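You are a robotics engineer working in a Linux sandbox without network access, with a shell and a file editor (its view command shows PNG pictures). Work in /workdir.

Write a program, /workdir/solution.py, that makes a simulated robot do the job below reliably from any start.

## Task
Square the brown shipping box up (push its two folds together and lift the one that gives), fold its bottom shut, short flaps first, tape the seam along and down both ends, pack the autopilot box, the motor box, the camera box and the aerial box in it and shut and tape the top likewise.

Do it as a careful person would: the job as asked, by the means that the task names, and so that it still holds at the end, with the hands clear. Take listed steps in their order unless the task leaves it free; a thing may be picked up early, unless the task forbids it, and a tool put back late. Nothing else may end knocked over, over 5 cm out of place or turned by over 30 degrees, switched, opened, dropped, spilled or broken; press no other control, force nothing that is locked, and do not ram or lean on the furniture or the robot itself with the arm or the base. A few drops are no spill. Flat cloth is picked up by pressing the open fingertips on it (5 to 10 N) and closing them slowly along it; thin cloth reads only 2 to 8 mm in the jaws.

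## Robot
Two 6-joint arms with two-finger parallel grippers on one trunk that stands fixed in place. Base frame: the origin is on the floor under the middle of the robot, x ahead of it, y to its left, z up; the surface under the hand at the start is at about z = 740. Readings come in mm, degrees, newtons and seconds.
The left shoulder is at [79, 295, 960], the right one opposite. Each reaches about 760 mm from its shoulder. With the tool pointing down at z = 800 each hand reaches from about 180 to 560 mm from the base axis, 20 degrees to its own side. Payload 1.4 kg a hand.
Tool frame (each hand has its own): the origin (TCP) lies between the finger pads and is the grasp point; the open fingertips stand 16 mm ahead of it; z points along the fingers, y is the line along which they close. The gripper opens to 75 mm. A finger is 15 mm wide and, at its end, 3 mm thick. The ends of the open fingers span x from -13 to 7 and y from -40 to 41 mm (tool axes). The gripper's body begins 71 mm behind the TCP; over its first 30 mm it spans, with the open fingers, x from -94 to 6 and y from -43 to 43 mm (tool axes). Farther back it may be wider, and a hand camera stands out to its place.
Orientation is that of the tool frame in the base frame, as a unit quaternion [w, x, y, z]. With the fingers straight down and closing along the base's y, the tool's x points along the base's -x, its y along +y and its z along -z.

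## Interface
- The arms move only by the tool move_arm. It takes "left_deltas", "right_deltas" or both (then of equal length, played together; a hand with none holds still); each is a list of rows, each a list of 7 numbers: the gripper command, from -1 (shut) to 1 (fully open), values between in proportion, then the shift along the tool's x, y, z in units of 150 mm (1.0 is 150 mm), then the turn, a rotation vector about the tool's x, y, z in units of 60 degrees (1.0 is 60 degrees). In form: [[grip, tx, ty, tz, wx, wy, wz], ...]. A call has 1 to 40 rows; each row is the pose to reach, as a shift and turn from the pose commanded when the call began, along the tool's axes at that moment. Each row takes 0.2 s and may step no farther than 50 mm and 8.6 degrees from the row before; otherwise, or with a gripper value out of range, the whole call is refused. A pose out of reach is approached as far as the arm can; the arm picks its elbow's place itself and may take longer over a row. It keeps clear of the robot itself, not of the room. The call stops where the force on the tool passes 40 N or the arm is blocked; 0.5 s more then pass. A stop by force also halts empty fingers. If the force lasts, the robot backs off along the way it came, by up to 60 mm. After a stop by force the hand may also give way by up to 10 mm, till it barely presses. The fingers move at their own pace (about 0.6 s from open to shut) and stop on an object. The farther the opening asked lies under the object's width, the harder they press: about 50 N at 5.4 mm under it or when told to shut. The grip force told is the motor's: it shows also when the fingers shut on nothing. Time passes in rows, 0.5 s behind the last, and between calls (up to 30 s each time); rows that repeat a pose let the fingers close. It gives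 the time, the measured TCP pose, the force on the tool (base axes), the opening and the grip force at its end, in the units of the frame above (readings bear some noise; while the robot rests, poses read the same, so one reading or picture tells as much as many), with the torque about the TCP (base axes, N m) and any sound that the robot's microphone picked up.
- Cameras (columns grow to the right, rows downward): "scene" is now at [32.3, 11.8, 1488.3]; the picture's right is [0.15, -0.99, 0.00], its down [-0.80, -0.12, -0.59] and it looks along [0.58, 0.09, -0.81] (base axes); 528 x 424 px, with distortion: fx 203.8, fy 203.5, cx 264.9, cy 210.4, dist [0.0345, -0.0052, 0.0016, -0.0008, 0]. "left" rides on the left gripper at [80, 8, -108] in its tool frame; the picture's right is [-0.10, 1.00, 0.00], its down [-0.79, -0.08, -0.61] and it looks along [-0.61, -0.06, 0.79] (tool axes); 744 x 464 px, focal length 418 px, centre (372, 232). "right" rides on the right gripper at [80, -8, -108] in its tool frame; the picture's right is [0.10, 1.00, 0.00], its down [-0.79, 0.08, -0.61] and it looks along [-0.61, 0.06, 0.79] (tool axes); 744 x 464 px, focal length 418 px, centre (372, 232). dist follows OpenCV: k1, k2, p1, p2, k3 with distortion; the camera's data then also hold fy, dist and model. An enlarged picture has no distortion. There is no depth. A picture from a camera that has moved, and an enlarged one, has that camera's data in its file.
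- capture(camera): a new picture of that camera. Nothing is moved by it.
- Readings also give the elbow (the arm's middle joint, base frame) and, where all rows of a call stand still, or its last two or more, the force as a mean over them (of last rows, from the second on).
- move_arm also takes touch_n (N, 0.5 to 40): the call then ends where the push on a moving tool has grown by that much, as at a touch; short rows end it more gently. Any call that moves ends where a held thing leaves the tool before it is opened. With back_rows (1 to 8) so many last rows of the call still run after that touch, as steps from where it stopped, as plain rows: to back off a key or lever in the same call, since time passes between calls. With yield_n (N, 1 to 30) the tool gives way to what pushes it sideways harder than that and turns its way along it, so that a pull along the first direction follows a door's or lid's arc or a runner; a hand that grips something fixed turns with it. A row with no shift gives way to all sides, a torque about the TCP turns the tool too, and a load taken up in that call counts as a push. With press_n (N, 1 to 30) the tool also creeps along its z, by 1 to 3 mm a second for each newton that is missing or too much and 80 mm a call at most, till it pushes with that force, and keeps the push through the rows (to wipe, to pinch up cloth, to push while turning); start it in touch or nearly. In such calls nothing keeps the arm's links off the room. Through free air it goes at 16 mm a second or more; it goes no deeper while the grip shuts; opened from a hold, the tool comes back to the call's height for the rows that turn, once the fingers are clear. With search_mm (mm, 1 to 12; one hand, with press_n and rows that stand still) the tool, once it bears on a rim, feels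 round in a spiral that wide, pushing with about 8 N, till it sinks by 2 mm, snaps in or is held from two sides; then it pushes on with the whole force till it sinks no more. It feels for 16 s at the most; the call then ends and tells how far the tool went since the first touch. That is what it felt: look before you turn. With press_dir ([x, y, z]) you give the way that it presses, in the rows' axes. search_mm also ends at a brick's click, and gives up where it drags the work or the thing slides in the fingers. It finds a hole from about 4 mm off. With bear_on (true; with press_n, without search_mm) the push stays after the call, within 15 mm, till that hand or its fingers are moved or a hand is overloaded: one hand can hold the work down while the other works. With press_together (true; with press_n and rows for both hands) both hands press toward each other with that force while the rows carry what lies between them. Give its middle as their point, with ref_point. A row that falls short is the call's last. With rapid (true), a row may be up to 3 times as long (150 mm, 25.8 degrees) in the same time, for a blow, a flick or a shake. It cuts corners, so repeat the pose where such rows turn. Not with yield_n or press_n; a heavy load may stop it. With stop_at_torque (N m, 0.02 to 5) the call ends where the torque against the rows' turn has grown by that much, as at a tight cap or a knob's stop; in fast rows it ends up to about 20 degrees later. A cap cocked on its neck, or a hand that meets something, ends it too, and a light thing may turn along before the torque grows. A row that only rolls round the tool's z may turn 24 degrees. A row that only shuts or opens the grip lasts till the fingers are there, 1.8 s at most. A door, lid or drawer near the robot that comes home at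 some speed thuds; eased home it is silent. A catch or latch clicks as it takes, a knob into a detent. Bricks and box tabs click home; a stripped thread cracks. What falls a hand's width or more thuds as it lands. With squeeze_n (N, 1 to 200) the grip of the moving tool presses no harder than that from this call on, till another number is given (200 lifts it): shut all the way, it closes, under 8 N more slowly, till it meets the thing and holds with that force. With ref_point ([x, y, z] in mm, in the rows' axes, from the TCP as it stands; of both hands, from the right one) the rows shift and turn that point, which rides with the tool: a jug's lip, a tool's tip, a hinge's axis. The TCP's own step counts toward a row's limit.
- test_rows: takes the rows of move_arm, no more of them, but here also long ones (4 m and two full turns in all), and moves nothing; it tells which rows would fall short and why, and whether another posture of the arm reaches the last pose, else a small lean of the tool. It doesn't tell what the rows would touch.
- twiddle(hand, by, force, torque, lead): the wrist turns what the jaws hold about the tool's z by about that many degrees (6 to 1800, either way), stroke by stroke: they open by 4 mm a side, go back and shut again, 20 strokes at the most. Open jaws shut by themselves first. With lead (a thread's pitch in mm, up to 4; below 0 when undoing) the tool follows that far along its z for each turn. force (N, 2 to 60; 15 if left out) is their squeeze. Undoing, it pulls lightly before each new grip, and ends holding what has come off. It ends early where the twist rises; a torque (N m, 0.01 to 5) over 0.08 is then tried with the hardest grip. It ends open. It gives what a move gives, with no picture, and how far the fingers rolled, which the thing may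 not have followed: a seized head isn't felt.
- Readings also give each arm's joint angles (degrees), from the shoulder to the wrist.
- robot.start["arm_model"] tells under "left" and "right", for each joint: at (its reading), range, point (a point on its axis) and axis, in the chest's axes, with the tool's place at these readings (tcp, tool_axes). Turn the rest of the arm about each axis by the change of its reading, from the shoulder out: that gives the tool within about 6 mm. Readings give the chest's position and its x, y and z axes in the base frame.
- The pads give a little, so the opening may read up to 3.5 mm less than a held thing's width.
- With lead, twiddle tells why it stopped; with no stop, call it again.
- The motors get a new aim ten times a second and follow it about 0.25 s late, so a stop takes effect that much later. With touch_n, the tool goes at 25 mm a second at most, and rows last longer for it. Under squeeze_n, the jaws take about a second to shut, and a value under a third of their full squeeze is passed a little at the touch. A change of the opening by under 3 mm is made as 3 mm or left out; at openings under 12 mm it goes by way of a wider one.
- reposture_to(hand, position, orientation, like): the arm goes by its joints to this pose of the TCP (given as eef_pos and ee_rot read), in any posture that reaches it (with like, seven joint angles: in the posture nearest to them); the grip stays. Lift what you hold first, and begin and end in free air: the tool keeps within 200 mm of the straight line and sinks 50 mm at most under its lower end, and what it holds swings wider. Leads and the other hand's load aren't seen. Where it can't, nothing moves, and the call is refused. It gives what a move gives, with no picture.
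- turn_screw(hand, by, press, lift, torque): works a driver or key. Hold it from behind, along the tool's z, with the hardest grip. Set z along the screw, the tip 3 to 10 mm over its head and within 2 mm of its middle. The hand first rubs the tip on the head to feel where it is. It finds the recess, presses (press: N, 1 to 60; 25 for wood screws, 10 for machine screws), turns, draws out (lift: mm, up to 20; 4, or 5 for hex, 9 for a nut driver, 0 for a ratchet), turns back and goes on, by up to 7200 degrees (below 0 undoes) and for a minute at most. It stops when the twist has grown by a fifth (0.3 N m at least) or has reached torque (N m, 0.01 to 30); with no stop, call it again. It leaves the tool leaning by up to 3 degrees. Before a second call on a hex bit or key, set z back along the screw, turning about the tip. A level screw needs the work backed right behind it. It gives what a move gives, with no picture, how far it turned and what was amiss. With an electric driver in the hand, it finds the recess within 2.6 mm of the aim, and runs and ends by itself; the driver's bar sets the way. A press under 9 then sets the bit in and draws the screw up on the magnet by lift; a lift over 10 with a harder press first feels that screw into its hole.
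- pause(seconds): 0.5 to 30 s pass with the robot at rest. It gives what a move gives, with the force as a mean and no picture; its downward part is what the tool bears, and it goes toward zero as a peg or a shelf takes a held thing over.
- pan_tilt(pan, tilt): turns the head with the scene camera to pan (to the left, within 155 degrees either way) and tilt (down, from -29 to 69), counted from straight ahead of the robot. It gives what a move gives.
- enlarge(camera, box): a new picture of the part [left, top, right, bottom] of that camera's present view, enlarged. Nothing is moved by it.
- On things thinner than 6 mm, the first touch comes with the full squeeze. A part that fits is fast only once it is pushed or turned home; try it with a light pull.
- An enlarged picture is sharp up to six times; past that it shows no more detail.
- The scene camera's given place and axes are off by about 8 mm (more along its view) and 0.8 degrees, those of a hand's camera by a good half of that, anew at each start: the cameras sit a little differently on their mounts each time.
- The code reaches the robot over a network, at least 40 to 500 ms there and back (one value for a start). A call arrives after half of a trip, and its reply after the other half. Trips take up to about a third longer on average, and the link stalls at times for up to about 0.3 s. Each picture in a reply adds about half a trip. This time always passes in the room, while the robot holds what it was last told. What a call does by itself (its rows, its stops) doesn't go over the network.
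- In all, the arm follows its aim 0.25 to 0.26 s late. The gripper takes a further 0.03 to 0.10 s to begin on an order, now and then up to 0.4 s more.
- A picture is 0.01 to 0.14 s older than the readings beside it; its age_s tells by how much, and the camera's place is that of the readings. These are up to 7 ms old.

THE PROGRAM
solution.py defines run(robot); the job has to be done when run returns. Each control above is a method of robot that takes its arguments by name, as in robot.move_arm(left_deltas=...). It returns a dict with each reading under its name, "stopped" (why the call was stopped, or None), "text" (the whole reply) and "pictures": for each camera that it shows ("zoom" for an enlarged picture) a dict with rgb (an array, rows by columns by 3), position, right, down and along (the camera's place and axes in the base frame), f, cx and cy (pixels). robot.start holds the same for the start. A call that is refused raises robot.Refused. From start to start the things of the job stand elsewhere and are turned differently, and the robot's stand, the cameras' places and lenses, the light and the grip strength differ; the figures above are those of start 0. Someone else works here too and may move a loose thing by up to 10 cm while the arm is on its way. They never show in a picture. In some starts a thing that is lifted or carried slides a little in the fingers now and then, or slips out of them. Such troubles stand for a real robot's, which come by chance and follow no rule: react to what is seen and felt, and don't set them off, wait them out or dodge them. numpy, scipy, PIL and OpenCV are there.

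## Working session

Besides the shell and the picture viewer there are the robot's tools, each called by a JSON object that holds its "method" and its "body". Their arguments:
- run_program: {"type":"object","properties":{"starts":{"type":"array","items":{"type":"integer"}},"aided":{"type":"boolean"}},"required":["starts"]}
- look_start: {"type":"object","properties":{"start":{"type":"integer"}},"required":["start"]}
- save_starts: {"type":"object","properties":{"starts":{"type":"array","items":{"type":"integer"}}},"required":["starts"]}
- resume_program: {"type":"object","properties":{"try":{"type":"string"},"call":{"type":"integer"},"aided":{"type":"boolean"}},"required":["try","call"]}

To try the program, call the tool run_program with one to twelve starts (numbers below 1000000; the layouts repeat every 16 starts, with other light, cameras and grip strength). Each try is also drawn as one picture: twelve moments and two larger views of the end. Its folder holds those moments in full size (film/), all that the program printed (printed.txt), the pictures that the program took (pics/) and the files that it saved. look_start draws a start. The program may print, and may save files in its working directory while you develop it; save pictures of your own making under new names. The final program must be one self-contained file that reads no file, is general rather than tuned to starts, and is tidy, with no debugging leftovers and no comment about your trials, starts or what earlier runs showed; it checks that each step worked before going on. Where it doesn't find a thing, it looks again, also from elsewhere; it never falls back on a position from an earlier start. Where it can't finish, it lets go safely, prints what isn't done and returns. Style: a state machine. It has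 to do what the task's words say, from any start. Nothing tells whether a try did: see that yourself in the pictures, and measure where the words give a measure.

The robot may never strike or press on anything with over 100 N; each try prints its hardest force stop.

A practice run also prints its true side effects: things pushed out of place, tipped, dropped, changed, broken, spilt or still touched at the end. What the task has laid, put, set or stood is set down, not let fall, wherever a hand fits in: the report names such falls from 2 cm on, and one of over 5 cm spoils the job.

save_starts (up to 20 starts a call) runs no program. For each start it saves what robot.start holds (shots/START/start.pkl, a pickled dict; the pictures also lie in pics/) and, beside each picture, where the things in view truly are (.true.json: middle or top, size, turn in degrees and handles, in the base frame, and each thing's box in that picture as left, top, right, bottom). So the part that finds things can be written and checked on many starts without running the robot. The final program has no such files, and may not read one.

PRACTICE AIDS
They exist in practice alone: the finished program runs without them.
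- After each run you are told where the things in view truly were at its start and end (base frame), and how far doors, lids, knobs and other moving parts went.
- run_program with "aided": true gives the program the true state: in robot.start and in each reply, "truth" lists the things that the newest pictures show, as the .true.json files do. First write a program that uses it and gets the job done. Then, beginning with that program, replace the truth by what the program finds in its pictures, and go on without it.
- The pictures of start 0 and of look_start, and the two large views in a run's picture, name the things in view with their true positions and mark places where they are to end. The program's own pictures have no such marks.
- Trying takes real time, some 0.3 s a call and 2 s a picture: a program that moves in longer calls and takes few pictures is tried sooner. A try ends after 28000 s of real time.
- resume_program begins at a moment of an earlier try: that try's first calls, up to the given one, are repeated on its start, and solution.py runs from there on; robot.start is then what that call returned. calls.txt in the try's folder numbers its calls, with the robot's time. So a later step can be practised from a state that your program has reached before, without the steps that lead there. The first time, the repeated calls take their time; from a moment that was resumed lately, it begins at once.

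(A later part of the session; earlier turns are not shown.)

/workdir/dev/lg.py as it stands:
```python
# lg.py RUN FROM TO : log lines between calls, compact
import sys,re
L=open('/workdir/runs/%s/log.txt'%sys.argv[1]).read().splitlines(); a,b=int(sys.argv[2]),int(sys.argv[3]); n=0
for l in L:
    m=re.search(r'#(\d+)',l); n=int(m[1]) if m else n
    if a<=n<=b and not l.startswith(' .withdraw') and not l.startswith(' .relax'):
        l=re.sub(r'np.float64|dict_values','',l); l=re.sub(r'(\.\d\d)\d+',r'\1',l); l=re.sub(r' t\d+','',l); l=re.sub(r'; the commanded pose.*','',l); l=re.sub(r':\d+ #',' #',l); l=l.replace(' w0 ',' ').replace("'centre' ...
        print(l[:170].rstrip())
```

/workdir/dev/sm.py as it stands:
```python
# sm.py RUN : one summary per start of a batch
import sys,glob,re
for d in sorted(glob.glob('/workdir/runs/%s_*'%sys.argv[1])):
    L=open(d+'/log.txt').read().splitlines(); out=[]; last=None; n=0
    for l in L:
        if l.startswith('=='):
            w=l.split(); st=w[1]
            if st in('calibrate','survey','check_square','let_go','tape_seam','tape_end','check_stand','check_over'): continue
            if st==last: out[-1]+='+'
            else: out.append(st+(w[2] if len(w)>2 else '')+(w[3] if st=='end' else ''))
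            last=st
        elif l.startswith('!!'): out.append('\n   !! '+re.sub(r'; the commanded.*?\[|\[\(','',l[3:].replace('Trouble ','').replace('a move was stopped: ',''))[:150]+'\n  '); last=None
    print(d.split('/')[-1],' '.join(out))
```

{"method": "run_program", "body": {"starts": [32,33,34,36,37,38,41,43], "aided": true}}

```text
start 32: the program ran to its end; ended at 712 s after 407 calls; force stops 0; side effects: none; picture: runs/086_start32/film.png
truly, at the start (base frame, mm): brown shipping box middle [480.0, -45.0, 742.0], turned -90.0 degrees; autopilot box middle [521.0, 154.0, 755.0], turned -159.0 degrees; brown shipping box inside top [435.0, -45.0, 818.0], turned -90.0 degrees; motor box middle [712.0, 251.0, 760.0], turned 121.0 degrees; camera box middle [673.0, 111.0, 757.0], turned 44.0 degrees; aerial box middle [602.0, 276.0, 755.0], turned -121.0 degrees; brown shipping box front bottom flap middle [391.0, -45.0, 742.0], turned to 0.0 degrees (shut 90.0, open 0.0); brown shipping box left bottom flap middle [395.0, -10.0, 748.0], turned to 0.0 degrees (shut 90.0, open 0.0); brown shipping box back bottom flap middle [391.0, -195.0, 751.0], turned to 0.0 degrees (shut 90.0, open 0.0); brown shipping box left wall middle [480.0, -10.0, 748.0], turned to 2.0 degrees (shut 90.0, open 0.0); brown shipping box right bottom flap middle [395.0, -230.0, 744.0], turned to -0.0 degrees (shut 90.0, open 0.0); brown shipping box back wall middle [480.0, -195.0, 751.0], turned to 178.0 degrees (shut 90.0, open 0.0); brown shipping box left top flap middle [565.0, -10.0, 748.0], turned to 0.0 degrees (shut 90.0, open 0.0); brown shipping box front top flap middle [569.0, -45.0, 742.0], turned to 0.0 degrees (shut 90.0, open 0.0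); brown shipping box back top flap middle [569.0, -195.0, 751.0], turned to 0.0 degrees (shut 90.0, open 0.0)
truly, at the end (base frame, mm): brown shipping box middle [422.0, -114.0, 866.0], turned -33.0 degrees; autopilot box middle [353.0, 253.0, 755.0], turned 89.0 degrees; brown shipping box inside top [463.0, -50.0, 911.0], turned -33.0 degrees; motor box middle [712.0, 251.0, 760.0], turned 121.0 degrees; camera box middle [351.0, 363.0, 757.0], turned -91.0 degrees; aerial box middle [602.0, 276.0, 755.0], turned -121.0 degrees; brown shipping box left bottom flap middle [403.0, -13.0, 912.0], turned to 92.2 degrees (shut 90.0, open 0.0); brown shipping box front bottom flap middle [442.0, -82.0, 917.0], turned to 90.3 degrees (shut 90.0, open 0.0); brown shipping box back bottom flap middle [489.0, -21.0, 917.0], turned to 90.3 degrees (shut 90.0, open 0.0); brown shipping box left wall middle [372.0, 9.0, 866.0], turned to 87.5 degrees (shut 90.0, open 0.0); brown shipping box left top flap middle [372.0, 9.0, 782.0], turned to 0.0 degrees (shut 90.0, open 0.0); brown shipping box front top flap middle [422.0, -114.0, 778.0], turned to 0.5 degrees (shut 90.0, open 0.0); brown shipping box back top flap middle [510.0, 11.0, 778.0], turned to 0.3 degrees (shut 90.0, open 0.0)
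truly, parts that move: brown shipping box front bottom flap turns from 90 (shut) to 0 (open) degrees: 0 at the start, -1.7 to 90.4 on the way, 90.3 at the end; brown shipping box left bottom flap turns from 90 (shut) to 0 (open) degrees: 0 at the start, -0.6 to 155.7 on the way, 92.2 at the end; brown shipping box back bottom flap turns from 90 (shut) to 0 (open) degrees: 0 at the start, 0 to 90.4 on the way, 90.3 at the end; brown shipping box left wall turns from 90 (shut) to 0 (open) degrees: 2 at the start, 2 to 135 on the way, 87.5 at the end; brown shipping box right bottom flap turns from 90 (shut) to 0 (open) degrees: -0 at the start, -0.2 to 154.7 on the way, 91.6 at the end; brown shipping box back wall turns from 90 (shut) to 0 (open) degrees: 178 at the start, 45 to 178 on the way, 92.5 at the end; brown shipping box left top flap turns from 90 (shut) to 0 (open) degrees: 0 at the start, 0 to 0 on the way, 0 at the end; brown shipping box front top flap turns from 90 (shut) to 0 (open) degrees: 0 at the start, -0.8 to 7.8 on the way, 0.5 at the end
ready_gun: a move was stopped: stopped in row 7 (right hand): the held thing left the tool; the commanded pose is now the measured one
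tape_end: the tape gun is held up
tape: a move was stopped: stopped in row 13 (right hand): the held thing left the tool; the commanded pose is now the measured one
ready_gun: the left hand is held up

start 33: the program ran to its end; ended at 225 s after 131 calls; force stops 0; side effects: none; picture: runs/086_start33/film.png
truly, at the start (base frame, mm): brown shipping box middle [378.0, -268.0, 742.0], turned -1.0 degrees; autopilot box middle [307.0, 15.0, 755.0], turned -75.0 degrees; brown shipping box inside top [377.0, -313.0, 818.0], turned -1.0 degrees; motor box middle [243.0, -93.0, 760.0], turned -96.0 degrees; camera box middle [407.0, 35.0, 757.0], turned 126.0 degrees; aerial box middle [556.0, 53.0, 755.0], turned -120.0 degrees; brown shipping box left bottom flap middle [341.0, -353.0, 748.0], turned to 0.0 degrees (shut 90.0, open 0.0); brown shipping box front bottom flap middle [376.0, -357.0, 742.0], turned to 0.0 degrees (shut 90.0, open 0.0); brown shipping box left wall middle [343.0, -268.0, 748.0], turned to 2.0 degrees (shut 90.0, open 0.0); brown shipping box left top flap middle [344.0, -183.0, 748.0], turned to 0.0 degrees (shut 90.0, open 0.0); brown shipping box front top flap middle [379.0, -179.0, 742.0], turned to 0.0 degrees (shut 90.0, open 0.0); brown shipping box back bottom flap middle [526.0, -359.0, 751.0], turned to 0.0 degrees (shut 90.0, open 0.0); brown shipping box back wall middle [528.0, -270.0, 751.0], turned to 178.0 degrees (shut 90.0, open 0.0); brown shipping box back top flap middle [529.0, -182.0, 751.0], turned to 0.0 degrees (shut 90.0, open 0.0); red tape gun middle [420.0, -653.0, 769.0], turned -20.0 degrees
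truly, at the end (base frame, mm): brown shipping box middle [378.0, -268.0, 742.0], turned -1.0 degrees; autopilot box middle [451.0, 260.0, 755.0], turned -90.0 degrees; brown shipping box inside top [377.0, -313.0, 818.0], turned -1.0 degrees; motor box middle [243.0, -93.0, 760.0], turned -96.0 degrees; camera box middle [361.0, 259.0, 757.0], turned 90.0 degrees; aerial box middle [279.0, 260.0, 755.0], turned 90.0 degrees; brown shipping box left bottom flap middle [341.0, -353.0, 748.0], turned to 0.0 degrees (shut 90.0, open 0.0); brown shipping box front bottom flap middle [376.0, -357.0, 742.0], turned to 0.0 degrees (shut 90.0, open 0.0); brown shipping box left wall middle [343.0, -268.0, 748.0], turned to 2.0 degrees (shut 90.0, open 0.0)
truly, parts that move: brown shipping box left bottom flap turns from 90 (shut) to 0 (open) degrees: 0 at the start, 0 to 0 on the way, 0 at the end; brown shipping box front bottom flap turns from 90 (shut) to 0 (open) degrees: 0 at the start, 0 to 0 on the way, 0 at the end; brown shipping box left wall turns from 90 (shut) to 0 (open) degrees: 2 at the start, 2 to 2 on the way, 2 at the end; brown shipping box left top flap turns from 90 (shut) to 0 (open) degrees: 0 at the start, 0 to 0 on the way, 0 at the end; brown shipping box front top flap turns from 90 (shut) to 0 (open) degrees: 0 at the start, 0 to 0 on the way, 0 at the end; brown shipping box back bottom flap turns from 90 (shut) to 0 (open) degrees: 0 at the start, 0 to 0 on the way, 0 at the end; brown shipping box back wall turns from 90 (shut) to 0 (open) degrees: 178 at the start, 178 to 178 on the way, 178 at the end; brown shipping box back top flap turns from 90 (shut) to 0 (open) degrees: 0 at the start, 0 to 0 on the way, 0 at the end
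clear: a move was stopped: it would meet the robot
clear: a move was stopped: it would meet the robot
clear: a move was stopped: it would meet the robot
clear: a move was stopped: it would meet the robot

start 34: the program ran to its end; ended at 451 s after 276 calls; force stops 0; side effects: none; picture: runs/086_start34/film.png
truly, at the start (base frame, mm): brown shipping box middle [433.0, -257.0, 742.0], turned -90.0 degrees; autopilot box middle [479.0, 141.0, 755.0], turned -3.0 degrees; brown shipping box inside top [389.0, -258.0, 818.0], turned -90.0 degrees; motor box middle [324.0, 155.0, 760.0], turned 19.0 degrees; camera box middle [385.0, -77.0, 757.0], turned 33.0 degrees; aerial box middle [539.0, 46.0, 755.0], turned -146.0 degrees; brown shipping box front bottom flap middle [345.0, -258.0, 742.0], turned to 0.0 degrees (shut 90.0, open 0.0); brown shipping box left bottom flap middle [348.0, -223.0, 748.0], turned to 0.0 degrees (shut 90.0, open 0.0); brown shipping box back bottom flap middle [346.0, -408.0, 751.0], turned to 0.0 degrees (shut 90.0, open 0.0); brown shipping box left wall middle [433.0, -222.0, 748.0], turned to 2.0 degrees (shut 90.0, open 0.0); brown shipping box back wall middle [435.0, -407.0, 751.0], turned to 178.0 degrees (shut 90.0, open 0.0); brown shipping box left top flap middle [518.0, -221.0, 748.0], turned to 0.0 degrees (shut 90.0, open 0.0); brown shipping box front top flap middle [522.0, -257.0, 742.0], turned to 0.0 degrees (shut 90.0, open 0.0); brown shipping box back top flap middle [523.0, -406.0, 751.0], turned to 0.0 degrees (shut 90.0, open 0.0); red tape gun middle [458.0, -627.0, 769.0], turned 10.0 degrees; leaflet middle [741.0, -241.0, 873.0], turned -94.0 degrees
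truly, at the end (base frame, mm): brown shipping box middle [428.0, -120.0, 866.0], turned -37.0 degrees; autopilot box middle [371.0, 263.0, 755.0], turned -91.0 degrees; motor box middle [281.0, 266.0, 760.0], turned -91.0 degrees; camera box middle [543.0, 265.0, 757.0], turned -91.0 degrees; aerial box middle [460.0, 269.0, 755.0], turned 90.0 degrees; brown shipping box front bottom flap middle [446.0, -95.0, 940.0], turned to 53.1 degrees (shut 90.0, open 0.0); brown shipping box back bottom flap middle [506.0, -25.0, 940.0], turned to 52.8 degrees (shut 90.0, open 0.0); brown shipping box left bottom flap middle [417.0, -17.0, 913.0], turned to 90.3 degrees (shut 90.0, open 0.0); brown shipping box right bottom flap middle [536.0, -103.0, 912.0], turned to 91.3 degrees (shut 90.0, open 0.0); brown shipping box left wall middle [387.0, 7.0, 866.0], turned to 87.9 degrees (shut 90.0, open 0.0); brown shipping box back wall middle [525.0, 0.0, 866.0], turned to 92.1 degrees (shut 90.0, open 0.0)
truly, parts that move: brown shipping box front bottom flap turns from 90 (shut) to 0 (open) degrees: 0 at the start, -1.6 to 90.4 on the way, 53.1 at the end; brown shipping box left bottom flap turns from 90 (shut) to 0 (open) degrees: 0 at the start, -0.8 to 153.1 on the way, 90.3 at the end; brown shipping box back bottom flap turns from 90 (shut) to 0 (open) degrees: 0 at the start, 0 to 89.8 on the way, 52.8 at the end; brown shipping box left wall turns from 90 (shut) to 0 (open) degrees: 2 at the start, 2 to 135 on the way, 87.9 at the end; brown shipping box back wall turns from 90 (shut) to 0 (open) degrees: 178 at the start, 45 to 178 on the way, 92.1 at the end; brown shipping box left top flap turns from 90 (shut) to 0 (open) degrees: 0 at the start, 0 to 0 on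 the way, -0 at the end; brown shipping box front top flap turns from 90 (shut) to 0 (open) degrees: 0 at the start, 0 to 12.7 on the way, 5.3 at the end; brown shipping box back top flap turns from 90 (shut) to 0 (open) degrees: 0 at the start, -0.5 to 0.7 on the way, 0.2 at the end
clear: the aerial box is no longer where it was
tape: a move was stopped: stopped in row 4 (right hand): the held thing left the tool; the commanded pose is now the measured one
ready_gun: the left hand is held up
ready_gun: the left hand is held up

start 36: the program ran to its end; ended at 1055 s after 685 calls; force stops 0; side effects: none; picture: runs/086_start36/film.png
truly, at the start (base frame, mm): brown shipping box middle [406.0, -73.0, 742.0], turned -60.0 degrees; autopilot box middle [319.0, 166.0, 755.0], turned 80.0 degrees; brown shipping box inside top [367.0, -96.0, 818.0], turned -60.0 degrees; motor box middle [428.0, 308.0, 760.0], turned 86.0 degrees; camera box middle [342.0, 288.0, 757.0], turned -178.0 degrees; aerial box middle [480.0, 168.0, 755.0], turned -115.0 degrees; brown shipping box left bottom flap middle [315.0, -86.0, 748.0], turned to 0.0 degrees (shut 90.0, open 0.0); brown shipping box front bottom flap middle [329.0, -118.0, 742.0], turned to 0.0 degrees (shut 90.0, open 0.0); brown shipping box left wall middle [388.0, -43.0, 748.0], turned to 2.0 degrees (shut 90.0, open 0.0); brown shipping box back bottom flap middle [405.0, -247.0, 751.0], turned to 0.0 degrees (shut 90.0, open 0.0); brown shipping box back wall middle [482.0, -202.0, 751.0], turned to 178.0 degrees (shut 90.0, open 0.0); brown shipping box left top flap middle [461.0, 0.0, 748.0], turned to 0.0 degrees (shut 90.0, open 0.0); brown shipping box front top flap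 middle [482.0, -28.0, 742.0], turned to 0.0 degrees (shut 90.0, open 0.0); brown shipping box back top flap middle [558.0, -157.0, 751.0], turned to 0.0 degrees (shut 90.0, open 0.0)
truly, at the end (base frame, mm): brown shipping box middle [508.0, -52.0, 792.0], turned -37.0 degrees; brown shipping box inside top [462.0, -114.0, 748.0], turned -37.0 degrees; camera box middle [492.0, -179.0, 765.0], turned 146.0 degrees; aerial box middle [520.0, -99.0, 762.0], turned -44.0 degrees
truly, parts that move: brown shipping box left bottom flap turns from 90 (shut) to 0 (open) degrees: 0 at the start, -0.3 to 153 on the way, 89.7 at the end; brown shipping box front bottom flap turns from 90 (shut) to 0 (open) degrees: 0 at the start, -0.7 to 90.4 on the way, 90 at the end; brown shipping box left wall turns from 90 (shut) to 0 (open) degrees: 2 at the start, 2 to 135 on the way, 90.4 at the end; brown shipping box back bottom flap turns from 90 (shut) to 0 (open) degrees: 0 at the start, 0 to 90.3 on the way, 90 at the end; brown shipping box back wall turns from 90 (shut) to 0 (open) degrees: 178 at the start, 45 to 178 on the way, 89.6 at the end; brown shipping box left top flap turns from 90 (shut) to 0 (open) degrees: 0 at the start, 0 to 143.5 on the way, 90 at the end; brown shipping box front top flap turns from 90 (shut) to 0 (open) degrees: 0 at the start, 0 to 90.3 on the way, 90.3 at the end; brown shipping box back top flap turns from 90 (shut) to 0 (open) degrees: 0 at the start, -0.7 to 90.3 on the way, 89.9 at the end
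pack: the camera box is no longer where it was

start 37: the program ran to its end; ended at 405 s after 244 calls; force stops 0; side effects: spares carton back bottom is still touched; picture: runs/086_start37/film.png
truly, at the start (base frame, mm): autopilot box middle [351.0, 182.0, 755.0], turned -93.0 degrees; brown shipping box inside top [321.0, -170.0, 818.0], turned -78.0 degrees; motor box middle [647.0, 125.0, 760.0], turned 15.0 degrees; camera box middle [528.0, 95.0, 757.0], turned -65.0 degrees; aerial box middle [477.0, 302.0, 755.0], turned -38.0 degrees; brown shipping box left wall middle [357.0, -126.0, 748.0], turned to 2.0 degrees (shut 90.0, open 0.0); brown shipping box left bottom flap middle [274.0, -144.0, 748.0], turned to 0.0 degrees (shut 90.0, open 0.0); brown shipping box front bottom flap middle [278.0, -179.0, 742.0], turned to 0.0 degrees (shut 90.0, open 0.0); brown shipping box left top flap middle [441.0, -109.0, 748.0], turned to 0.0 degrees (shut 90.0, open 0.0); brown shipping box front top flap middle [452.0, -142.0, 742.0], turned to 0.0 degrees (shut 90.0, open 0.0); brown shipping box back wall middle [396.0, -307.0, 751.0], turned to 178.0 degrees (shut 90.0, open 0.0); brown shipping box back bottom flap middle [309.0, -326.0, 751.0], turned to 0.0 degrees (shut 90.0, open 0.0); brown shipping box back top flap middle [483.0, -289.0, 751.0], turned to 0.0 degrees (shut 90.0, open 0.0); red tape gun middle [447.0, -536.0, 769.0], turned -1.0 degrees; leaflet middle [767.0, -231.0, 873.0], turned -103.0 degrees
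truly, at the end (base frame, mm): brown shipping box middle [383.0, -349.0, 866.0], turned -2.0 degrees; autopilot box middle [280.0, 264.0, 755.0], turned 89.0 degrees; brown shipping box inside top [386.0, -274.0, 914.0], turned -2.0 degrees; motor box middle [647.0, 125.0, 760.0], turned 15.0 degrees; camera box middle [279.0, 366.0, 757.0], turned 90.0 degrees; brown shipping box back bottom flap middle [394.0, -201.0, 961.0], turned to 2.1 degrees (shut 90.0, open 0.0); brown shipping box left bottom flap middle [315.0, -273.0, 917.0], turned to 88.5 degrees (shut 90.0, open 0.0); brown shipping box back wall middle [394.0, -196.0, 873.0], turned to 92.6 degrees (shut 90.0, open 0.0); brown shipping box front bottom flap middle [384.0, -327.0, 947.0], turned to 41.1 degrees (shut 90.0, open 0.0); brown shipping box right bottom flap middle [463.0, -275.0, 916.0], turned to 89.9 degrees (shut 90.0, open 0.0); brown shipping box left wall middle [277.0, -269.0, 869.0], turned to 87.4 degrees (shut 90.0, open 0.0); brown shipping box right wall middle [501.0, -275.0, 869.0], turned to 87.4 degrees (shut 90.0, open 0.0); brown shipping box back top flap middle [395.0, -192.0, 784.0], turned to 0.1 degrees (shut 90.0, open 0.0); brown shipping box left top flap middle [277.0, -265.0, 785.0], turned to 0.0 degrees (shut 90.0, open 0.0); brown shipping box right top flap middle [501.0, -272.0, 785.0], turned to -0.1 degrees (shut 90.0, open 0.0); brown shipping box front top flap middle [384.0, -344.0, 778.0], turned to 2.2 degrees (shut 90.0, open 0.0)
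truly, parts that move: brown shipping box left wall turns from 90 (shut) to 0 (open) degrees: 2 at the start, 2 to 135 on the way, 87.4 at the end; brown shipping box left bottom flap turns from 90 (shut) to 0 (open) degrees: 0 at the start, -2.3 to 148.8 on the way, 88.5 at the end; brown shipping box front bottom flap turns from 90 (shut) to 0 (open) degrees: 0 at the start, -1.2 to 73.9 on the way, 41.1 at the end; brown shipping box left top flap turns from 90 (shut) to 0 (open) degrees: 0 at the start, 0 to 0 on the way, 0 at the end; brown shipping box front top flap turns from 90 (shut) to 0 (open) degrees: 0 at the start, -0.4 to 7.1 on the way, 2.2 at the end; brown shipping box back wall turns from 90 (shut) to 0 (open) degrees: 178 at the start, 45 to 178 on the way, 92.6 at the end; brown shipping box back bottom flap turns from 90 (shut) to 0 (open) degrees: 0 at the start, -1.4 to 2.1 on the way, 2.1 at the end; brown shipping box back top flap turns from 90 (shut) to 0 (open) degrees: 0 at the start, -0.2 to 1.1 on the way, 0.1 at the end
long_flaps: a move was stopped: stopped in row 1 (left hand): the arm was blocked; the commanded pose is now the measured one
swivel: the shipping box has been moved
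swivel: the shipping box has been moved
swivel: the shipping box has been moved

start 38: the program ran to its end; ended at 1071 s after 731 calls; force stops 0; side effects: none; picture: runs/086_start38/film.png
truly, at the start (base frame, mm): autopilot box middle [461.0, -108.0, 755.0], turned 83.0 degrees; brown shipping box inside top [236.0, -174.0, 818.0], turned -76.0 degrees; motor box middle [404.0, 94.0, 760.0], turned 108.0 degrees; camera box middle [302.0, 110.0, 757.0], turned 57.0 degrees; aerial box middle [573.0, 82.0, 755.0], turned -11.0 degrees; brown shipping box back top flap middle [401.0, -288.0, 751.0], turned to 0.0 degrees (shut 90.0, open 0.0); brown shipping box back wall middle [314.0, -309.0, 751.0], turned to 178.0 degrees (shut 90.0, open 0.0); brown shipping box back bottom flap middle [228.0, -330.0, 751.0], turned to 0.0 degrees (shut 90.0, open 0.0); brown shipping box front top flap middle [365.0, -143.0, 742.0], turned to 0.0 degrees (shut 90.0, open 0.0); brown shipping box left top flap middle [353.0, -109.0, 748.0], turned to 0.0 degrees (shut 90.0, open 0.0); red tape gun middle [417.0, -525.0, 769.0], turned -4.0 degrees; brown shipping box left wall middle [271.0, -129.0, 748.0], turned to 2.0 degrees (shut 90.0, open 0.0); brown shipping box front bottom flap middle [193.0, -184.0, 742.0], turned to 0.0 degrees (shut 90.0, open 0.0); brown shipping box left bottom flap middle [188.0, -149.0, 748.0], turned to 0.0 degrees (shut 90.0, open 0.0); leaflet middle [699.0, -212.0, 873.0], turned -78.0 degrees
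truly, at the end (base frame, mm): brown shipping box middle [492.0, -48.0, 792.0], turned -36.0 degrees; brown shipping box inside top [447.0, -111.0, 748.0], turned -36.0 degrees; camera box middle [468.0, -177.0, 765.0], turned -27.0 degrees; aerial box middle [521.0, -107.0, 762.0], turned -28.0 degrees; red tape gun middle [421.0, -532.0, 769.0], turned -4.0 degrees
truly, parts that move: brown shipping box back top flap turns from 90 (shut) to 0 (open) degrees: 0 at the start, -0.5 to 90.3 on the way, 90 at the end; brown shipping box back wall turns from 90 (shut) to 0 (open) degrees: 178 at the start, 45 to 178 on the way, 89.6 at the end; brown shipping box back bottom flap turns from 90 (shut) to 0 (open) degrees: 0 at the start, -0.3 to 90.3 on the way, 90 at the end; brown shipping box front top flap turns from 90 (shut) to 0 (open) degrees: 0 at the start, -2 to 90.3 on the way, 90.3 at the end; brown shipping box left top flap turns from 90 (shut) to 0 (open) degrees: 0 at the start, -1.5 to 143.6 on the way, 90 at the end; brown shipping box left wall turns from 90 (shut) to 0 (open) degrees: 2 at the start, 2 to 135 on the way, 90.4 at the end; brown shipping box front bottom flap turns from 90 (shut) to 0 (open) degrees: 0 at the start, -1.2 to 90.3 on the way, 90 at the end; brown shipping box left bottom flap turns from 90 (shut) to 0 (open) degrees: 0 at the start, -1.1 to 152.5 on the way, 89.7 at the end
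ready_gun: a move was stopped: stopped in row 1 (right hand): the held thing left the tool; the commanded pose is now the measured one
pack: the aerial box is no longer where it was

start 41: the program ran to its end; ended at 1431 s after 847 calls; force stops 0; side effects: none; picture: runs/086_start41/film.png
truly, at the start (base frame, mm): brown shipping box middle [439.0, -217.0, 742.0], turned -60.0 degrees; autopilot box middle [618.0, 56.0, 755.0], turned 27.0 degrees; brown shipping box inside top [400.0, -239.0, 818.0], turned -60.0 degrees; motor box middle [471.0, -26.0, 760.0], turned -90.0 degrees; camera box middle [331.0, 7.0, 757.0], turned -120.0 degrees; aerial box middle [367.0, 169.0, 755.0], turned 8.0 degrees; brown shipping box left bottom flap middle [348.0, -229.0, 748.0], turned to 0.0 degrees (shut 90.0, open 0.0); brown shipping box front bottom flap middle [362.0, -261.0, 742.0], turned to 0.0 degrees (shut 90.0, open 0.0); brown shipping box left wall middle [422.0, -187.0, 748.0], turned to 2.0 degrees (shut 90.0, open 0.0); brown shipping box back bottom flap middle [437.0, -391.0, 751.0], turned to 0.0 degrees (shut 90.0, open 0.0); brown shipping box back wall middle [514.0, -347.0, 751.0], turned to 178.0 degrees (shut 90.0, open 0.0); brown shipping box left top flap middle [495.0, -144.0, 748.0], turned to 0.0 degrees (shut 90.0, open 0.0); brown shipping box front top flap middle [516.0, -173.0, 742.0], turned to 0.0 degrees (shut 90.0, open 0.0); brown shipping box back top flap middle [591.0, -303.0, 751.0], turned to 0.0 degrees (shut 90.0, open 0.0); leaflet middle [759.0, -245.0, 873.0], turned -84.0 degrees
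truly, at the end (base frame, mm): brown shipping box middle [481.0, 11.0, 792.0], turned -93.0 degrees; autopilot box middle [379.0, 287.0, 755.0], turned -87.0 degrees; motor box middle [512.0, 205.0, 760.0], turned -180.0 degrees; camera box middle [473.0, 269.0, 757.0], turned 93.0 degrees; aerial box middle [300.0, 264.0, 755.0], turned -89.0 degrees; brown shipping box left wall middle [409.0, 123.0, 792.0], turned to 87.4 degrees (shut 90.0, open 0.0); brown shipping box left top flap middle [409.0, 122.0, 877.0], turned to 1.4 degrees (shut 90.0, open 0.0); brown shipping box left bottom flap middle [409.0, 85.0, 746.0], turned to 89.9 degrees (shut 90.0, open 0.0); brown shipping box back wall middle [327.0, 12.0, 792.0], turned to 92.6 degrees (shut 90.0, open 0.0); brown shipping box back top flap middle [326.0, 12.0, 881.0], turned to -0.7 degrees (shut 90.0, open 0.0); brown shipping box front bottom flap middle [442.0, 13.0, 742.0], turned to 90.1 degrees (shut 90.0, open 0.0); brown shipping box front top flap middle [477.0, 11.0, 881.0], turned to 4.6 degrees (shut 90.0, open 0.0); brown shipping box right bottom flap middle [398.0, -62.0, 746.0], turned to 89.9 degrees (shut 90.0, open 0.0); brown shipping box right wall middle [398.0, -100.0, 792.0], turned to 87.4 degrees (shut 90.0, open 0.0); brown shipping box right top flap middle [398.0, -100.0, 877.0], turned to -0.0 degrees (shut 90.0, open 0.0); red tape gun middle [472.0, -435.0, 769.0], turned 53.0 degrees
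truly, parts that move: brown shipping box left bottom flap turns from 90 (shut) to 0 (open) degrees: 0 at the start, -1 to 153.4 on the way, 89.9 at the end; brown shipping box front bottom flap turns from 90 (shut) to 0 (open) degrees: 0 at the start, 0 to 90.3 on the way, 90.1 at the end; brown shipping box left wall turns from 90 (shut) to 0 (open) degrees: 2 at the start, 2 to 135 on the way, 87.4 at the end; brown shipping box back bottom flap turns from 90 (shut) to 0 (open) degrees: 0 at the start, 0 to 90.4 on the way, 90.2 at the end; brown shipping box back wall turns from 90 (shut) to 0 (open) degrees: 178 at the start, 45 to 178 on the way, 92.6 at the end; brown shipping box left top flap turns from 90 (shut) to 0 (open) degrees: 0 at the start, 0 to 2.3 on the way, 1.4 at the end; brown shipping box front top flap turns from 90 (shut) to 0 (open) degrees: 0 at the start, 0 to 11.8 on the way, 4.6 at the end; brown shipping box back top flap turns from 90 (shut) to 0 (open) degrees: 0 at the start, -1.3 to 1.7 on the way, -0.7 at the end
tape_end: the tape gun is held up
tape_end: the tape gun is held up
tape_end: the tape gun is held up
pack: the autopilot box was missed

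start 43: the program ran to its end; ended at 1216 s after 821 calls; force stops 0; side effects: none; picture: runs/086_start43/film.png
truly, at the start (base frame, mm): autopilot box middle [427.0, 19.0, 755.0], turned -172.0 degrees; brown shipping box inside top [377.0, -229.0, 818.0], turned -101.0 degrees; motor box middle [641.0, 4.0, 760.0], turned -121.0 degrees; camera box middle [499.0, 112.0, 757.0], turned 165.0 degrees; aerial box middle [611.0, 157.0, 755.0], turned -99.0 degrees; brown shipping box front bottom flap middle [333.0, -221.0, 742.0], turned to 0.0 degrees (shut 90.0, open 0.0); brown shipping box back bottom flap middle [305.0, -368.0, 751.0], turned to 0.0 degrees (shut 90.0, open 0.0); brown shipping box left bottom flap middle [343.0, -187.0, 748.0], turned to 0.0 degrees (shut 90.0, open 0.0); brown shipping box back wall middle [392.0, -384.0, 751.0], turned to 178.0 degrees (shut 90.0, open 0.0); brown shipping box left wall middle [427.0, -203.0, 748.0], turned to 2.0 degrees (shut 90.0, open 0.0); brown shipping box front top flap middle [508.0, -254.0, 742.0], turned to 0.0 degrees (shut 90.0, open 0.0); brown shipping box back top flap middle [480.0, -401.0, 751.0], turned to 0.0 degrees (shut 90.0, open 0.0); brown shipping box left top flap middle [510.0, -218.0, 748.0], turned to 0.0 degrees (shut 90.0, open 0.0)
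truly, at the end (base frame, mm): brown shipping box middle [503.0, -55.0, 792.0], turned -36.0 degrees; brown shipping box inside top [458.0, -117.0, 748.0], turned -36.0 degrees; camera box middle [485.0, -186.0, 765.0], turned -31.0 degrees; aerial box middle [527.0, -117.0, 762.0], turned 149.0 degrees
truly, parts that move: brown shipping box front bottom flap turns from 90 (shut) to 0 (open) degrees: 0 at the start, -0.7 to 90.3 on the way, 90 at the end; brown shipping box back bottom flap turns from 90 (shut) to 0 (open) degrees: 0 at the start, -0.2 to 90.3 on the way, 90 at the end; brown shipping box left bottom flap turns from 90 (shut) to 0 (open) degrees: 0 at the start, -0.9 to 153.6 on the way, 89.7 at the end; brown shipping box back wall turns from 90 (shut) to 0 (open) degrees: 178 at the start, 45 to 178 on the way, 89.8 at the end; brown shipping box left wall turns from 90 (shut) to 0 (open) degrees: 2 at the start, 2 to 135 on the way, 90.2 at the end; brown shipping box front top flap turns from 90 (shut) to 0 (open) degrees: 0 at the start, -0.1 to 90.3 on the way, 90.3 at the end; brown shipping box back top flap turns from 90 (shut) to 0 (open) degrees: 0 at the start, -0.6 to 90.3 on the way, 89.9 at the end; brown shipping box left top flap turns from 90 (shut) to 0 (open) degrees: 0 at the start, -0.3 to 143.6 on the way, 90 at the end
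pack: the autopilot box is no longer where it was
pack: the shipping box has been moved
pack: a move was stopped: stopped in row 6 (left hand): the held thing left the tool; the commanded pose is now the measured one
pack: a move was stopped: stopped in row 6 (left hand): the held thing left the tool; the commanded pose is now the measured one
```

```bash
cd /workdir; python3 dev/sm.py 086 | cut -c1-420; grep -h "hang\|inside -\|span" runs/086*/log.txt | sed 's/back_b.*{//; s/front_.*{//' | cut -c1-100
```

```text
086_start32 clear#38+++ drag#83+ square#91 overbend#116 stand#134 short_flaps#155 ready_gun#173 
   !! stopped in row 7 (right hand): the held thing left the tool('ready_gun', 1618), ('move_gun', 1602), ('leave_gun', 1580), ('travel', 875), ('travel', 4
   ready_gun#187+ swivel#201+ long_flaps#213 hold#237 tape#252 
   !! the tape gun is held up 'tape_end', 1749), ('roll', 1700), ('seek', 1686), ('set_roller', 1667), ('press_roller', 1659)]
   ready_gun#376 swivel#378 hold#378 tape#394 
   !! stopped in row 13 (right hand): the held thing left the tool('tape', 1716), ('travel', 875), ('travel', 413), ('do', 399)]
   ready_gun#404 
   !! the left hand is held up 'ready_gun', 1616), ('gun_at', 1611), ('park', 891), ('withdraw', 883), ('travel', 875), ('travel', 413), ('do', 402)]
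   ready_gun#406 
   !! the left hand is held up 'ready_gun', 1616), ('gun_at', 1611), ('park', 891), ('withdraw', 883), ('travel', 875), ('travel', 413), ('do', 402)]
   end#407t712
086_start33 clear#38+++ 
   !! it would meet the robot 'clear', 1176), ('<genexpr>', 1176), ('shift', 1106), ('pick', 1144), ('do', 399)]
   clear#94 
   !! it would meet the robot 'clear', 1176), ('<genexpr>', 1176), ('shift', 1106), ('pick', 1144), ('do', 399)]
   clear#106 
   !! it would meet the robot 'clear', 1176), ('<genexpr>', 1176), ('shift', 1106), ('pick', 1144), ('do', 399)]
   clear#118 
   !! it would meet the robot 'clear', 1176), ('<genexpr>', 1176), ('shift', 1106), ('pick', 1144), ('do', 399)]
   clear#130 
   !! the left hand is held up 'clear', 1167), ('park', 891), ('withdraw', 883), ('travel', 875), ('travel', 413), ('do', 402)]
   end#131t225
086_start34 clear#38++ 
   !! Moved the aerial box is no longer where it was 'clear', 1176), ('<genexpr>', 1176), ('shift', 1106), ('pick', 1143), ('confirm2', 2035), ('sight', 980
   clear#78++ drag#112+ square#120 overbend#146 stand#166 short_flaps#186 ready_gun#205+ swivel#220+ long_flaps#229 hold#252 tape#264 
   !! stopped in row 4 (right hand): the held thing left the tool('tape', 1714), ('take_gun', 1575), ('do', 399)]
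   ready_gun#271 
   !! the left hand is held up 'ready_gun', 1616), ('gun_at', 1611), ('park', 891), ('withdraw', 883), ('travel', 875), ('travel', 413), ('do', 402)]
   ready_gun#273 
   !! the left hand is held up 'ready_gun', 1616), ('gun_at', 1611), ('park', 891), ('withdraw', 883), ('travel', 875), ('travel', 413), ('do', 402)]
   ready_gun#275 
   !! the left hand is held up 'ready_gun', 1616), ('gun_at', 1611), ('park', 891), ('withdraw', 883), ('travel', 875), ('travel', 413), ('do', 402)]
   end#276t451
086_start36 clear#38++ drag#69+ square#77 overbend#104 stand#122 short_flaps#143 ready_gun#161+ swivel#179+ long_flaps#190 hold#213 tape#228 check_tape#338 turn#347+ turn_over#354 pack#373++ 
   !! Moved the camera box is no longer where it was 'pack', 1797), ('pick', 1143), ('confirm2', 2035), ('sight', 980)]
   pack#423+++ short_flaps#480 ready_gun#497 swivel#499+ long_flaps#510 hold#533 tape#548 check_tape#659 stow_gun#668+ finish#682 end#685t1054
086_start37 clear#38++ drag#74+ square#81 overbend#109 stand#128 short_flaps#150 ready_gun#169+ swivel#185+ long_flaps#195 
   !! stopped in row 1 (left hand): the arm was blocked('long_flaps', 1523), ('do', 399)]
   swivel#219 
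   !! Moved the shipping box has been moved 'swivel', 1460), ('slide', 1440), ('approach', 973)]
   swivel#226 
   !! Moved the shipping box has been moved 'swivel', 1460), ('slide', 1440), ('approach', 973)]
   swivel#233 
   !! Moved the shipping box has been moved 'swivel', 1460), ('slide', 1440), ('approach', 973)]
   swivel#240 
   !! Moved the shipping box has been moved 'swivel', 1460), ('slide', 1440), ('approach', 973)]
   end#244t404
086_start38 clear#38++++ drag#98++ square#111 overbend#130 stand#148 short_flaps#170 ready_gun#189 
   !! stopped in row 1 (right hand): the held thing left the tool('ready_gun', 1618), ('move_gun', 1602), ('leave_gun', 1580), ('travel', 875), ('travel', 4
   ready_gun#207+ swivel#225+ long_flaps#237 hold#261 tape#275 check_tape#386 turn#395+ turn_over#402 pack#421+++ 
   !! Moved the aerial box is no longer where it was 'pack', 1797), ('pick', 1143), ('confirm2', 2035), ('sight', 980)]
   pack#498+ short_flaps#520 ready_gun#540 swivel#542+ long_flaps#555 hold#579 tape#594 check_tape#704 stow_gun#713+ finish#728 end#731t1070
086_start41 clear#38++++ drag#100+ square#109 overbend#127 stand#145 short_flaps#167 ready_gun#185+ swivel#203+ long_flaps#215 hold#240 tape#254 
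   !! the tape gun is held up 'tape_end', 1749), ('roll', 1700), ('seek', 1686), ('set_roller', 1667), ('press_roller', 1659)]
   ready_gun#377 swivel#380 hold#380 tape#396 
   !! the tape gun is held up 'tape_end', 1749), ('roll', 1700), ('seek', 1686), ('set_roller', 1667), ('press_roller', 1659)]
   ready_gun#510 swivel#512 hold#512 tape#528 
   !! the tape gun is held up 'tape_end', 1749), ('roll', 1700), ('seek', 1686), ('set_roller', 1667), ('press_roller', 1659)]
   ready_gun#641 swivel#643 hold#643 tape#656 check_tape#790 turn#799+ turn_over#806 pack#825 
   !! the autopilot box was missed 'pack', 1797), ('pick', 1150)]
   pack#838 
   !! the autopilot box was missed 'pack', 1797), ('pick', 1150)]
   end#847t1431
086_start43 clear#38++++ drag#106+ square#114 overbend#142 stand#161 short_flaps#182 ready_gun#202++ swivel#228+ long_flaps#241 hold#264 tape#277 check_tape#397 turn#406+ turn_over#413 pack#432 
   !! Moved the autopilot box is no longer where it was 'pack', 1797), ('pick', 1143), ('confirm2', 2035), ('sight', 980)]
   pack#441+ 
   !! Moved the shipping box has been moved 'pack', 1806), ('approach', 973)]
   pack#470++ 
   !! stopped in row 6 (left hand): the held thing left the tool('pack', 1806), ('approach', 970), ('travel', 875), ('travel', 413), ('do', 399)]
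   pack#511+ 
   !! stopped in row 6 (left hand): the held thing left the tool('pack', 1806), ('approach', 970), ('travel', 875), ('travel', 413), ('do', 399)]
   pack#537+++ short_flaps#602 ready_gun#622 swivel#624+ long_flaps#636 hold#658 tape#671 check_tape#794 stow_gun#803++ finish#818 end#821t1216
 span 5.194924758338232
 span 16.133385574442343
 span 3.7652022635073763
 span 15.904198196566654
 span 4.4379811315727125
 span 15.45195290858868
 snap #365 hang 'centre': [430.0, 15.0, 884.0], 'yaw': -93.0, 'tilt': 114}
 inside -0.8825854
 span 4.236124504850181
 span 15.071973800266221
 span 16.648313278554497
 snap #413 hang 'centre': [429.0, 12.0, 902.0], 'yaw': -93.0, 'tilt': 127}
 inside -1.03353
 span 13.648443195570962
 snap #817 hang 'centre': [432.0, 17.0, 892.0], 'yaw': -91.0, 'tilt': 112}
 inside -0.90382874
 span 1.654482510174887
 span 14.498235748433899
 snap #424 hang 'centre': [433.0, 22.0, 888.0], 'yaw': -88.0, 'tilt': 117}
 inside -1.0926492
```

```bash
cd /workdir; python3 dev/lg.py 086_start34 260 276 | cut -c1-220; echo; python3 dev/lg.py 086_start32 173 190 | cut -c1-220;  python3 dev/lg.py 086_start32 394 407 | cut -c1-220; echo;  python3 dev/lg.py 086_start38 189 210 | cut -c1-220
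```

```text
 .hold #263 L[414 -8 917] e[-11 7 -4] r3 F[-2 1 21] w45
 see #264 shipping ok [0.91] (467 -46 -39) [177 90 90 90] err(2 4 -2) back_b=90 front_b=90 front_t=6 leftW=88 left_b=90 right_b=91
== tape #264
 .take_gun #265 R[454 -486 812] e[0 1 0] r0 F[-2 2 2] w60
 see #266 tape NO [0.87] (470 -433 55) err(-4 -3 2)
 .take_gun #267 R[460 -475 754] e[-1 1 1] r0 F[-2 0 2] w60
 .take_gun #268 R[460 -476 754] e[-1 1 0] r0 F[-2 0 1] w22
 .take_gun #269 R[472 -470 809] e[0 0 0] r0 F[0 0 0] STOP stopped in row 4 (right hand): the held thing left the tool
!! Trouble a move was stopped: stopped in row 4 (right hand): the held thing left the tool
== let_go #269
 .draw_back #271 R[462 -479 872] e[0 1 0] r1 F[2 -1 -2]
== ready_gun #271
!! Trouble the left hand is held up [('ready_gun', 1616), ('gun_at', 1611), ('park', 891), ('withdraw', 883), ('travel', 875), ('travel', 413), ('do', 402)]
== let_go #272
== ready_gun #273
!! Trouble the left hand is held up [('ready_gun', 1616), ('gun_at', 1611), ('park', 891), ('withdraw', 883), ('travel', 875), ('travel', 413), ('do', 402)]
== let_go #274
== ready_gun #275
!! Trouble the left hand is held up [('ready_gun', 1616), ('gun_at', 1611), ('park', 891), ('withdraw', 883), ('travel', 875), ('travel', 413), ('do', 402)]
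== end #276

 .short_flaps #173 L[447 80 1001] e[0 1 1] r0 F[3 -1 0] R[449 -133 1001] e[3 -2 0] r0 F[4 1 0]
== ready_gun #173
 see #175 tape ok [0.88] (531 -474 7)
 .take_gun #176 R[468 -499 810] e[-2 -1 1] r0 F[-1 1 0] w60
 see #177 tape NO [0.88] (531 -474 7) err(2 -1 2)
 .take_gun #179 R[496 -496 755] e[1 -1 0] r0 F[-5 2 0] w60
 .take_gun #180 R[498 -497 755] e[3 -2 1] r0 F[-3 2 0] w22
 .take_gun #182 R[499 -496 795] e[4 -1 0] r1 F[0 -1 -6] w22
 .leave_gun #183 R[503 -492 868] e[0 0 0] r0 F[0 0 0] STOP stopped in row 7 (right hand): the held thing left the tool
!! Trouble a move was stopped: stopped in row 7 (right hand): the held thing left the tool
== let_go #183
 .draw_back #186 L[438 114 1045] e[0 -2 -6] r1 F[-2 -1 -3]
 .draw_back #187 R[479 -504 925] e[-1 -1 -1] r0 F[-2 0 -2]
== ready_gun #187
 see #189 tape ok [0.89, 0.89] (516 -495 34)
 .take_gun #190 R[474 -545 810] e[2 -1 1] r1 F[-2 2 1] w60
 see #394 shipping ok [0.9] (461 -52 -33) [177 90 90 90] err(0 -2 0) back_b=90 front_b=90 leftW=88 left_b=92 right_b=92
== tape #394
 .take_gun #395 R[465 -487 814] e[0 0 2] r0 F[-3 3 0] w60
 see #396 tape NO [0.87] (478 -432 59) err(0 -3 2)
 .take_gun #397 R[472 -476 755] e[1 0 1] r0 F[-1 0 1] w60
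 .take_gun #398 R[473 -476 754] e[2 0 1] r0 F[-1 0 2] w22
 .take_gun #399 R[475 -476 796] e[3 0 3] r1 F[0 -1 -5] w22
 .tape #400 R[551 -345 1005] e[0 0 0] r0 F[0 -1 0] !thud STOP stopped in row 13 (right hand): the held thing left the tool
!! Trouble a move was stopped: stopped in row 13 (right hand): the held thing left the tool
== let_go #400
 .draw_back #403 L[393 -5 1070] e[17 -13 90] r18 F[1 0 0] w46
 .draw_back #404 R[521 -361 1053] e[1 -1 -2] r0 F[0 0 -2]
== ready_gun #404
!! Trouble the left hand is held up [('ready_gun', 1616), ('gun_at', 1611), ('park', 891), ('withdraw', 883), ('travel', 875), ('travel', 413), ('do', 402)]
== let_go #405
== ready_gun #406
!! Trouble the left hand is held up [('ready_gun', 1616), ('gun_at', 1611), ('park', 891), ('withdraw', 883), ('travel', 875), ('travel', 413), ('do', 402)]
== end #407

 .short_flaps #189 L[440 83 998] e[0 2 -2] r1 F[0 0 -3] R[440 -131 1000] e[-1 -1 0] r0 F[-1 1 -2]
== ready_gun #189
 see #191 tape ok [0.86] (416 -528 -2) err(-1 -3 2)
 .take_gun #192 R[350 -542 808] e[-2 0 0] r0 F[-1 1 1] w60
 see #193 tape NO [0.84] (416 -528 -2) err(-1 -3 2)
 .take_gun #197 R[380 -545 757] e[3 -2 2] r1 F[-2 0 2] w60
 .take_gun #200 R[378 -542 753] e[0 1 -2] r0 F[-1 1 2] w22
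 .take_gun #202 R[385 -545 802] e[8 -1 7] r2 F[-1 0 -2] w28
 .leave_gun #203 R[392 -547 805] e[0 0 0] r0 F[-2 1 -2] STOP stopped in row 1 (right hand): the held thing left the tool
!! Trouble a move was stopped: stopped in row 1 (right hand): the held thing left the tool
== let_go #203
 .draw_back #206 L[431 120 1040] e[0 2 -8] r1 F[0 -1 -1]
 .draw_back #207 R[367 -544 863] e[-1 1 -2] r0 F[1 1 -2]
== ready_gun #207
 see #209 tape ok [0.86] (410 -540 0) err(0 -2 3)
 .take_gun #210 R[344 -554 807] e[-2 3 -2] r1 F[0 1 0] w60
```

```bash
cd /workdir; ls runs/086_start32/film | tr '\n' ' '; grep -o "heard.*" runs/086_start32/calls.txt | head -1; python3 - <<'E'
from PIL import Image
im=Image.open('/workdir/runs/086_start32/film.png'); print(im.size)
im.crop((0,int(im.size[1]*0.55),im.size[0],im.size[1])).resize((1200,int(1200*im.size[1]*0.45/im.size[0]))).save('/workdir/mont.png')
E
```

```text
00_0s.png 01_18s.png 02_61s.png 03_88s.png 04_132s.png 05_170s.png 06_242s.png 07_299s.png 08_414s.png 09_513s.png 10_668s.png 11_712s.png (1280, 1000)
```

View /workdir/mont.png

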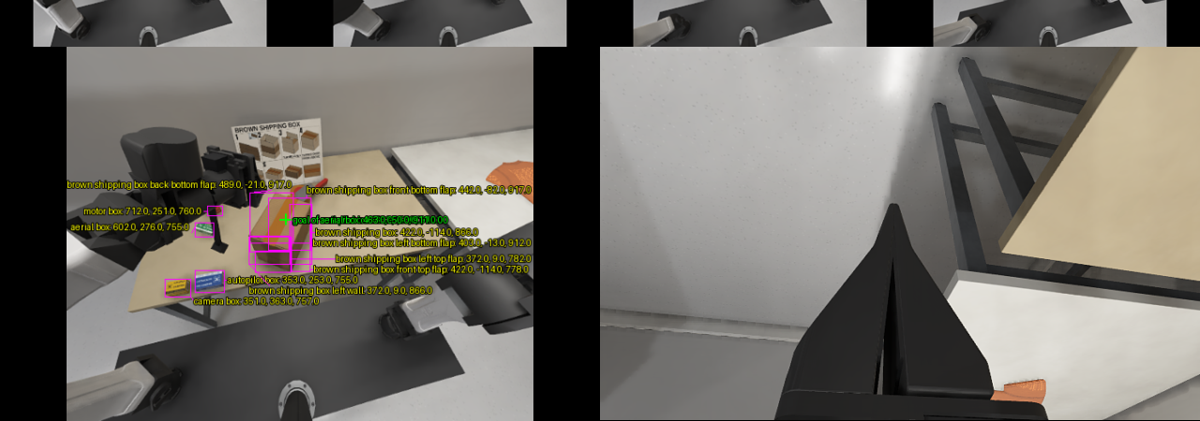

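```bash
cd /workdir; python3 - <<'E'
from PIL import Image
im=Image.open('/workdir/runs/086_start32/film/11_712s.png'); print(im.size)
w,h=im.size
im.crop((int(w*.3),int(h*.2),int(w*.8),int(h*.65))).resize((900,int(900*h*.45/(w*.5))),Image.LANCZOS).save('/workdir/mont.png')
E
```

```text
(640, 400)
```

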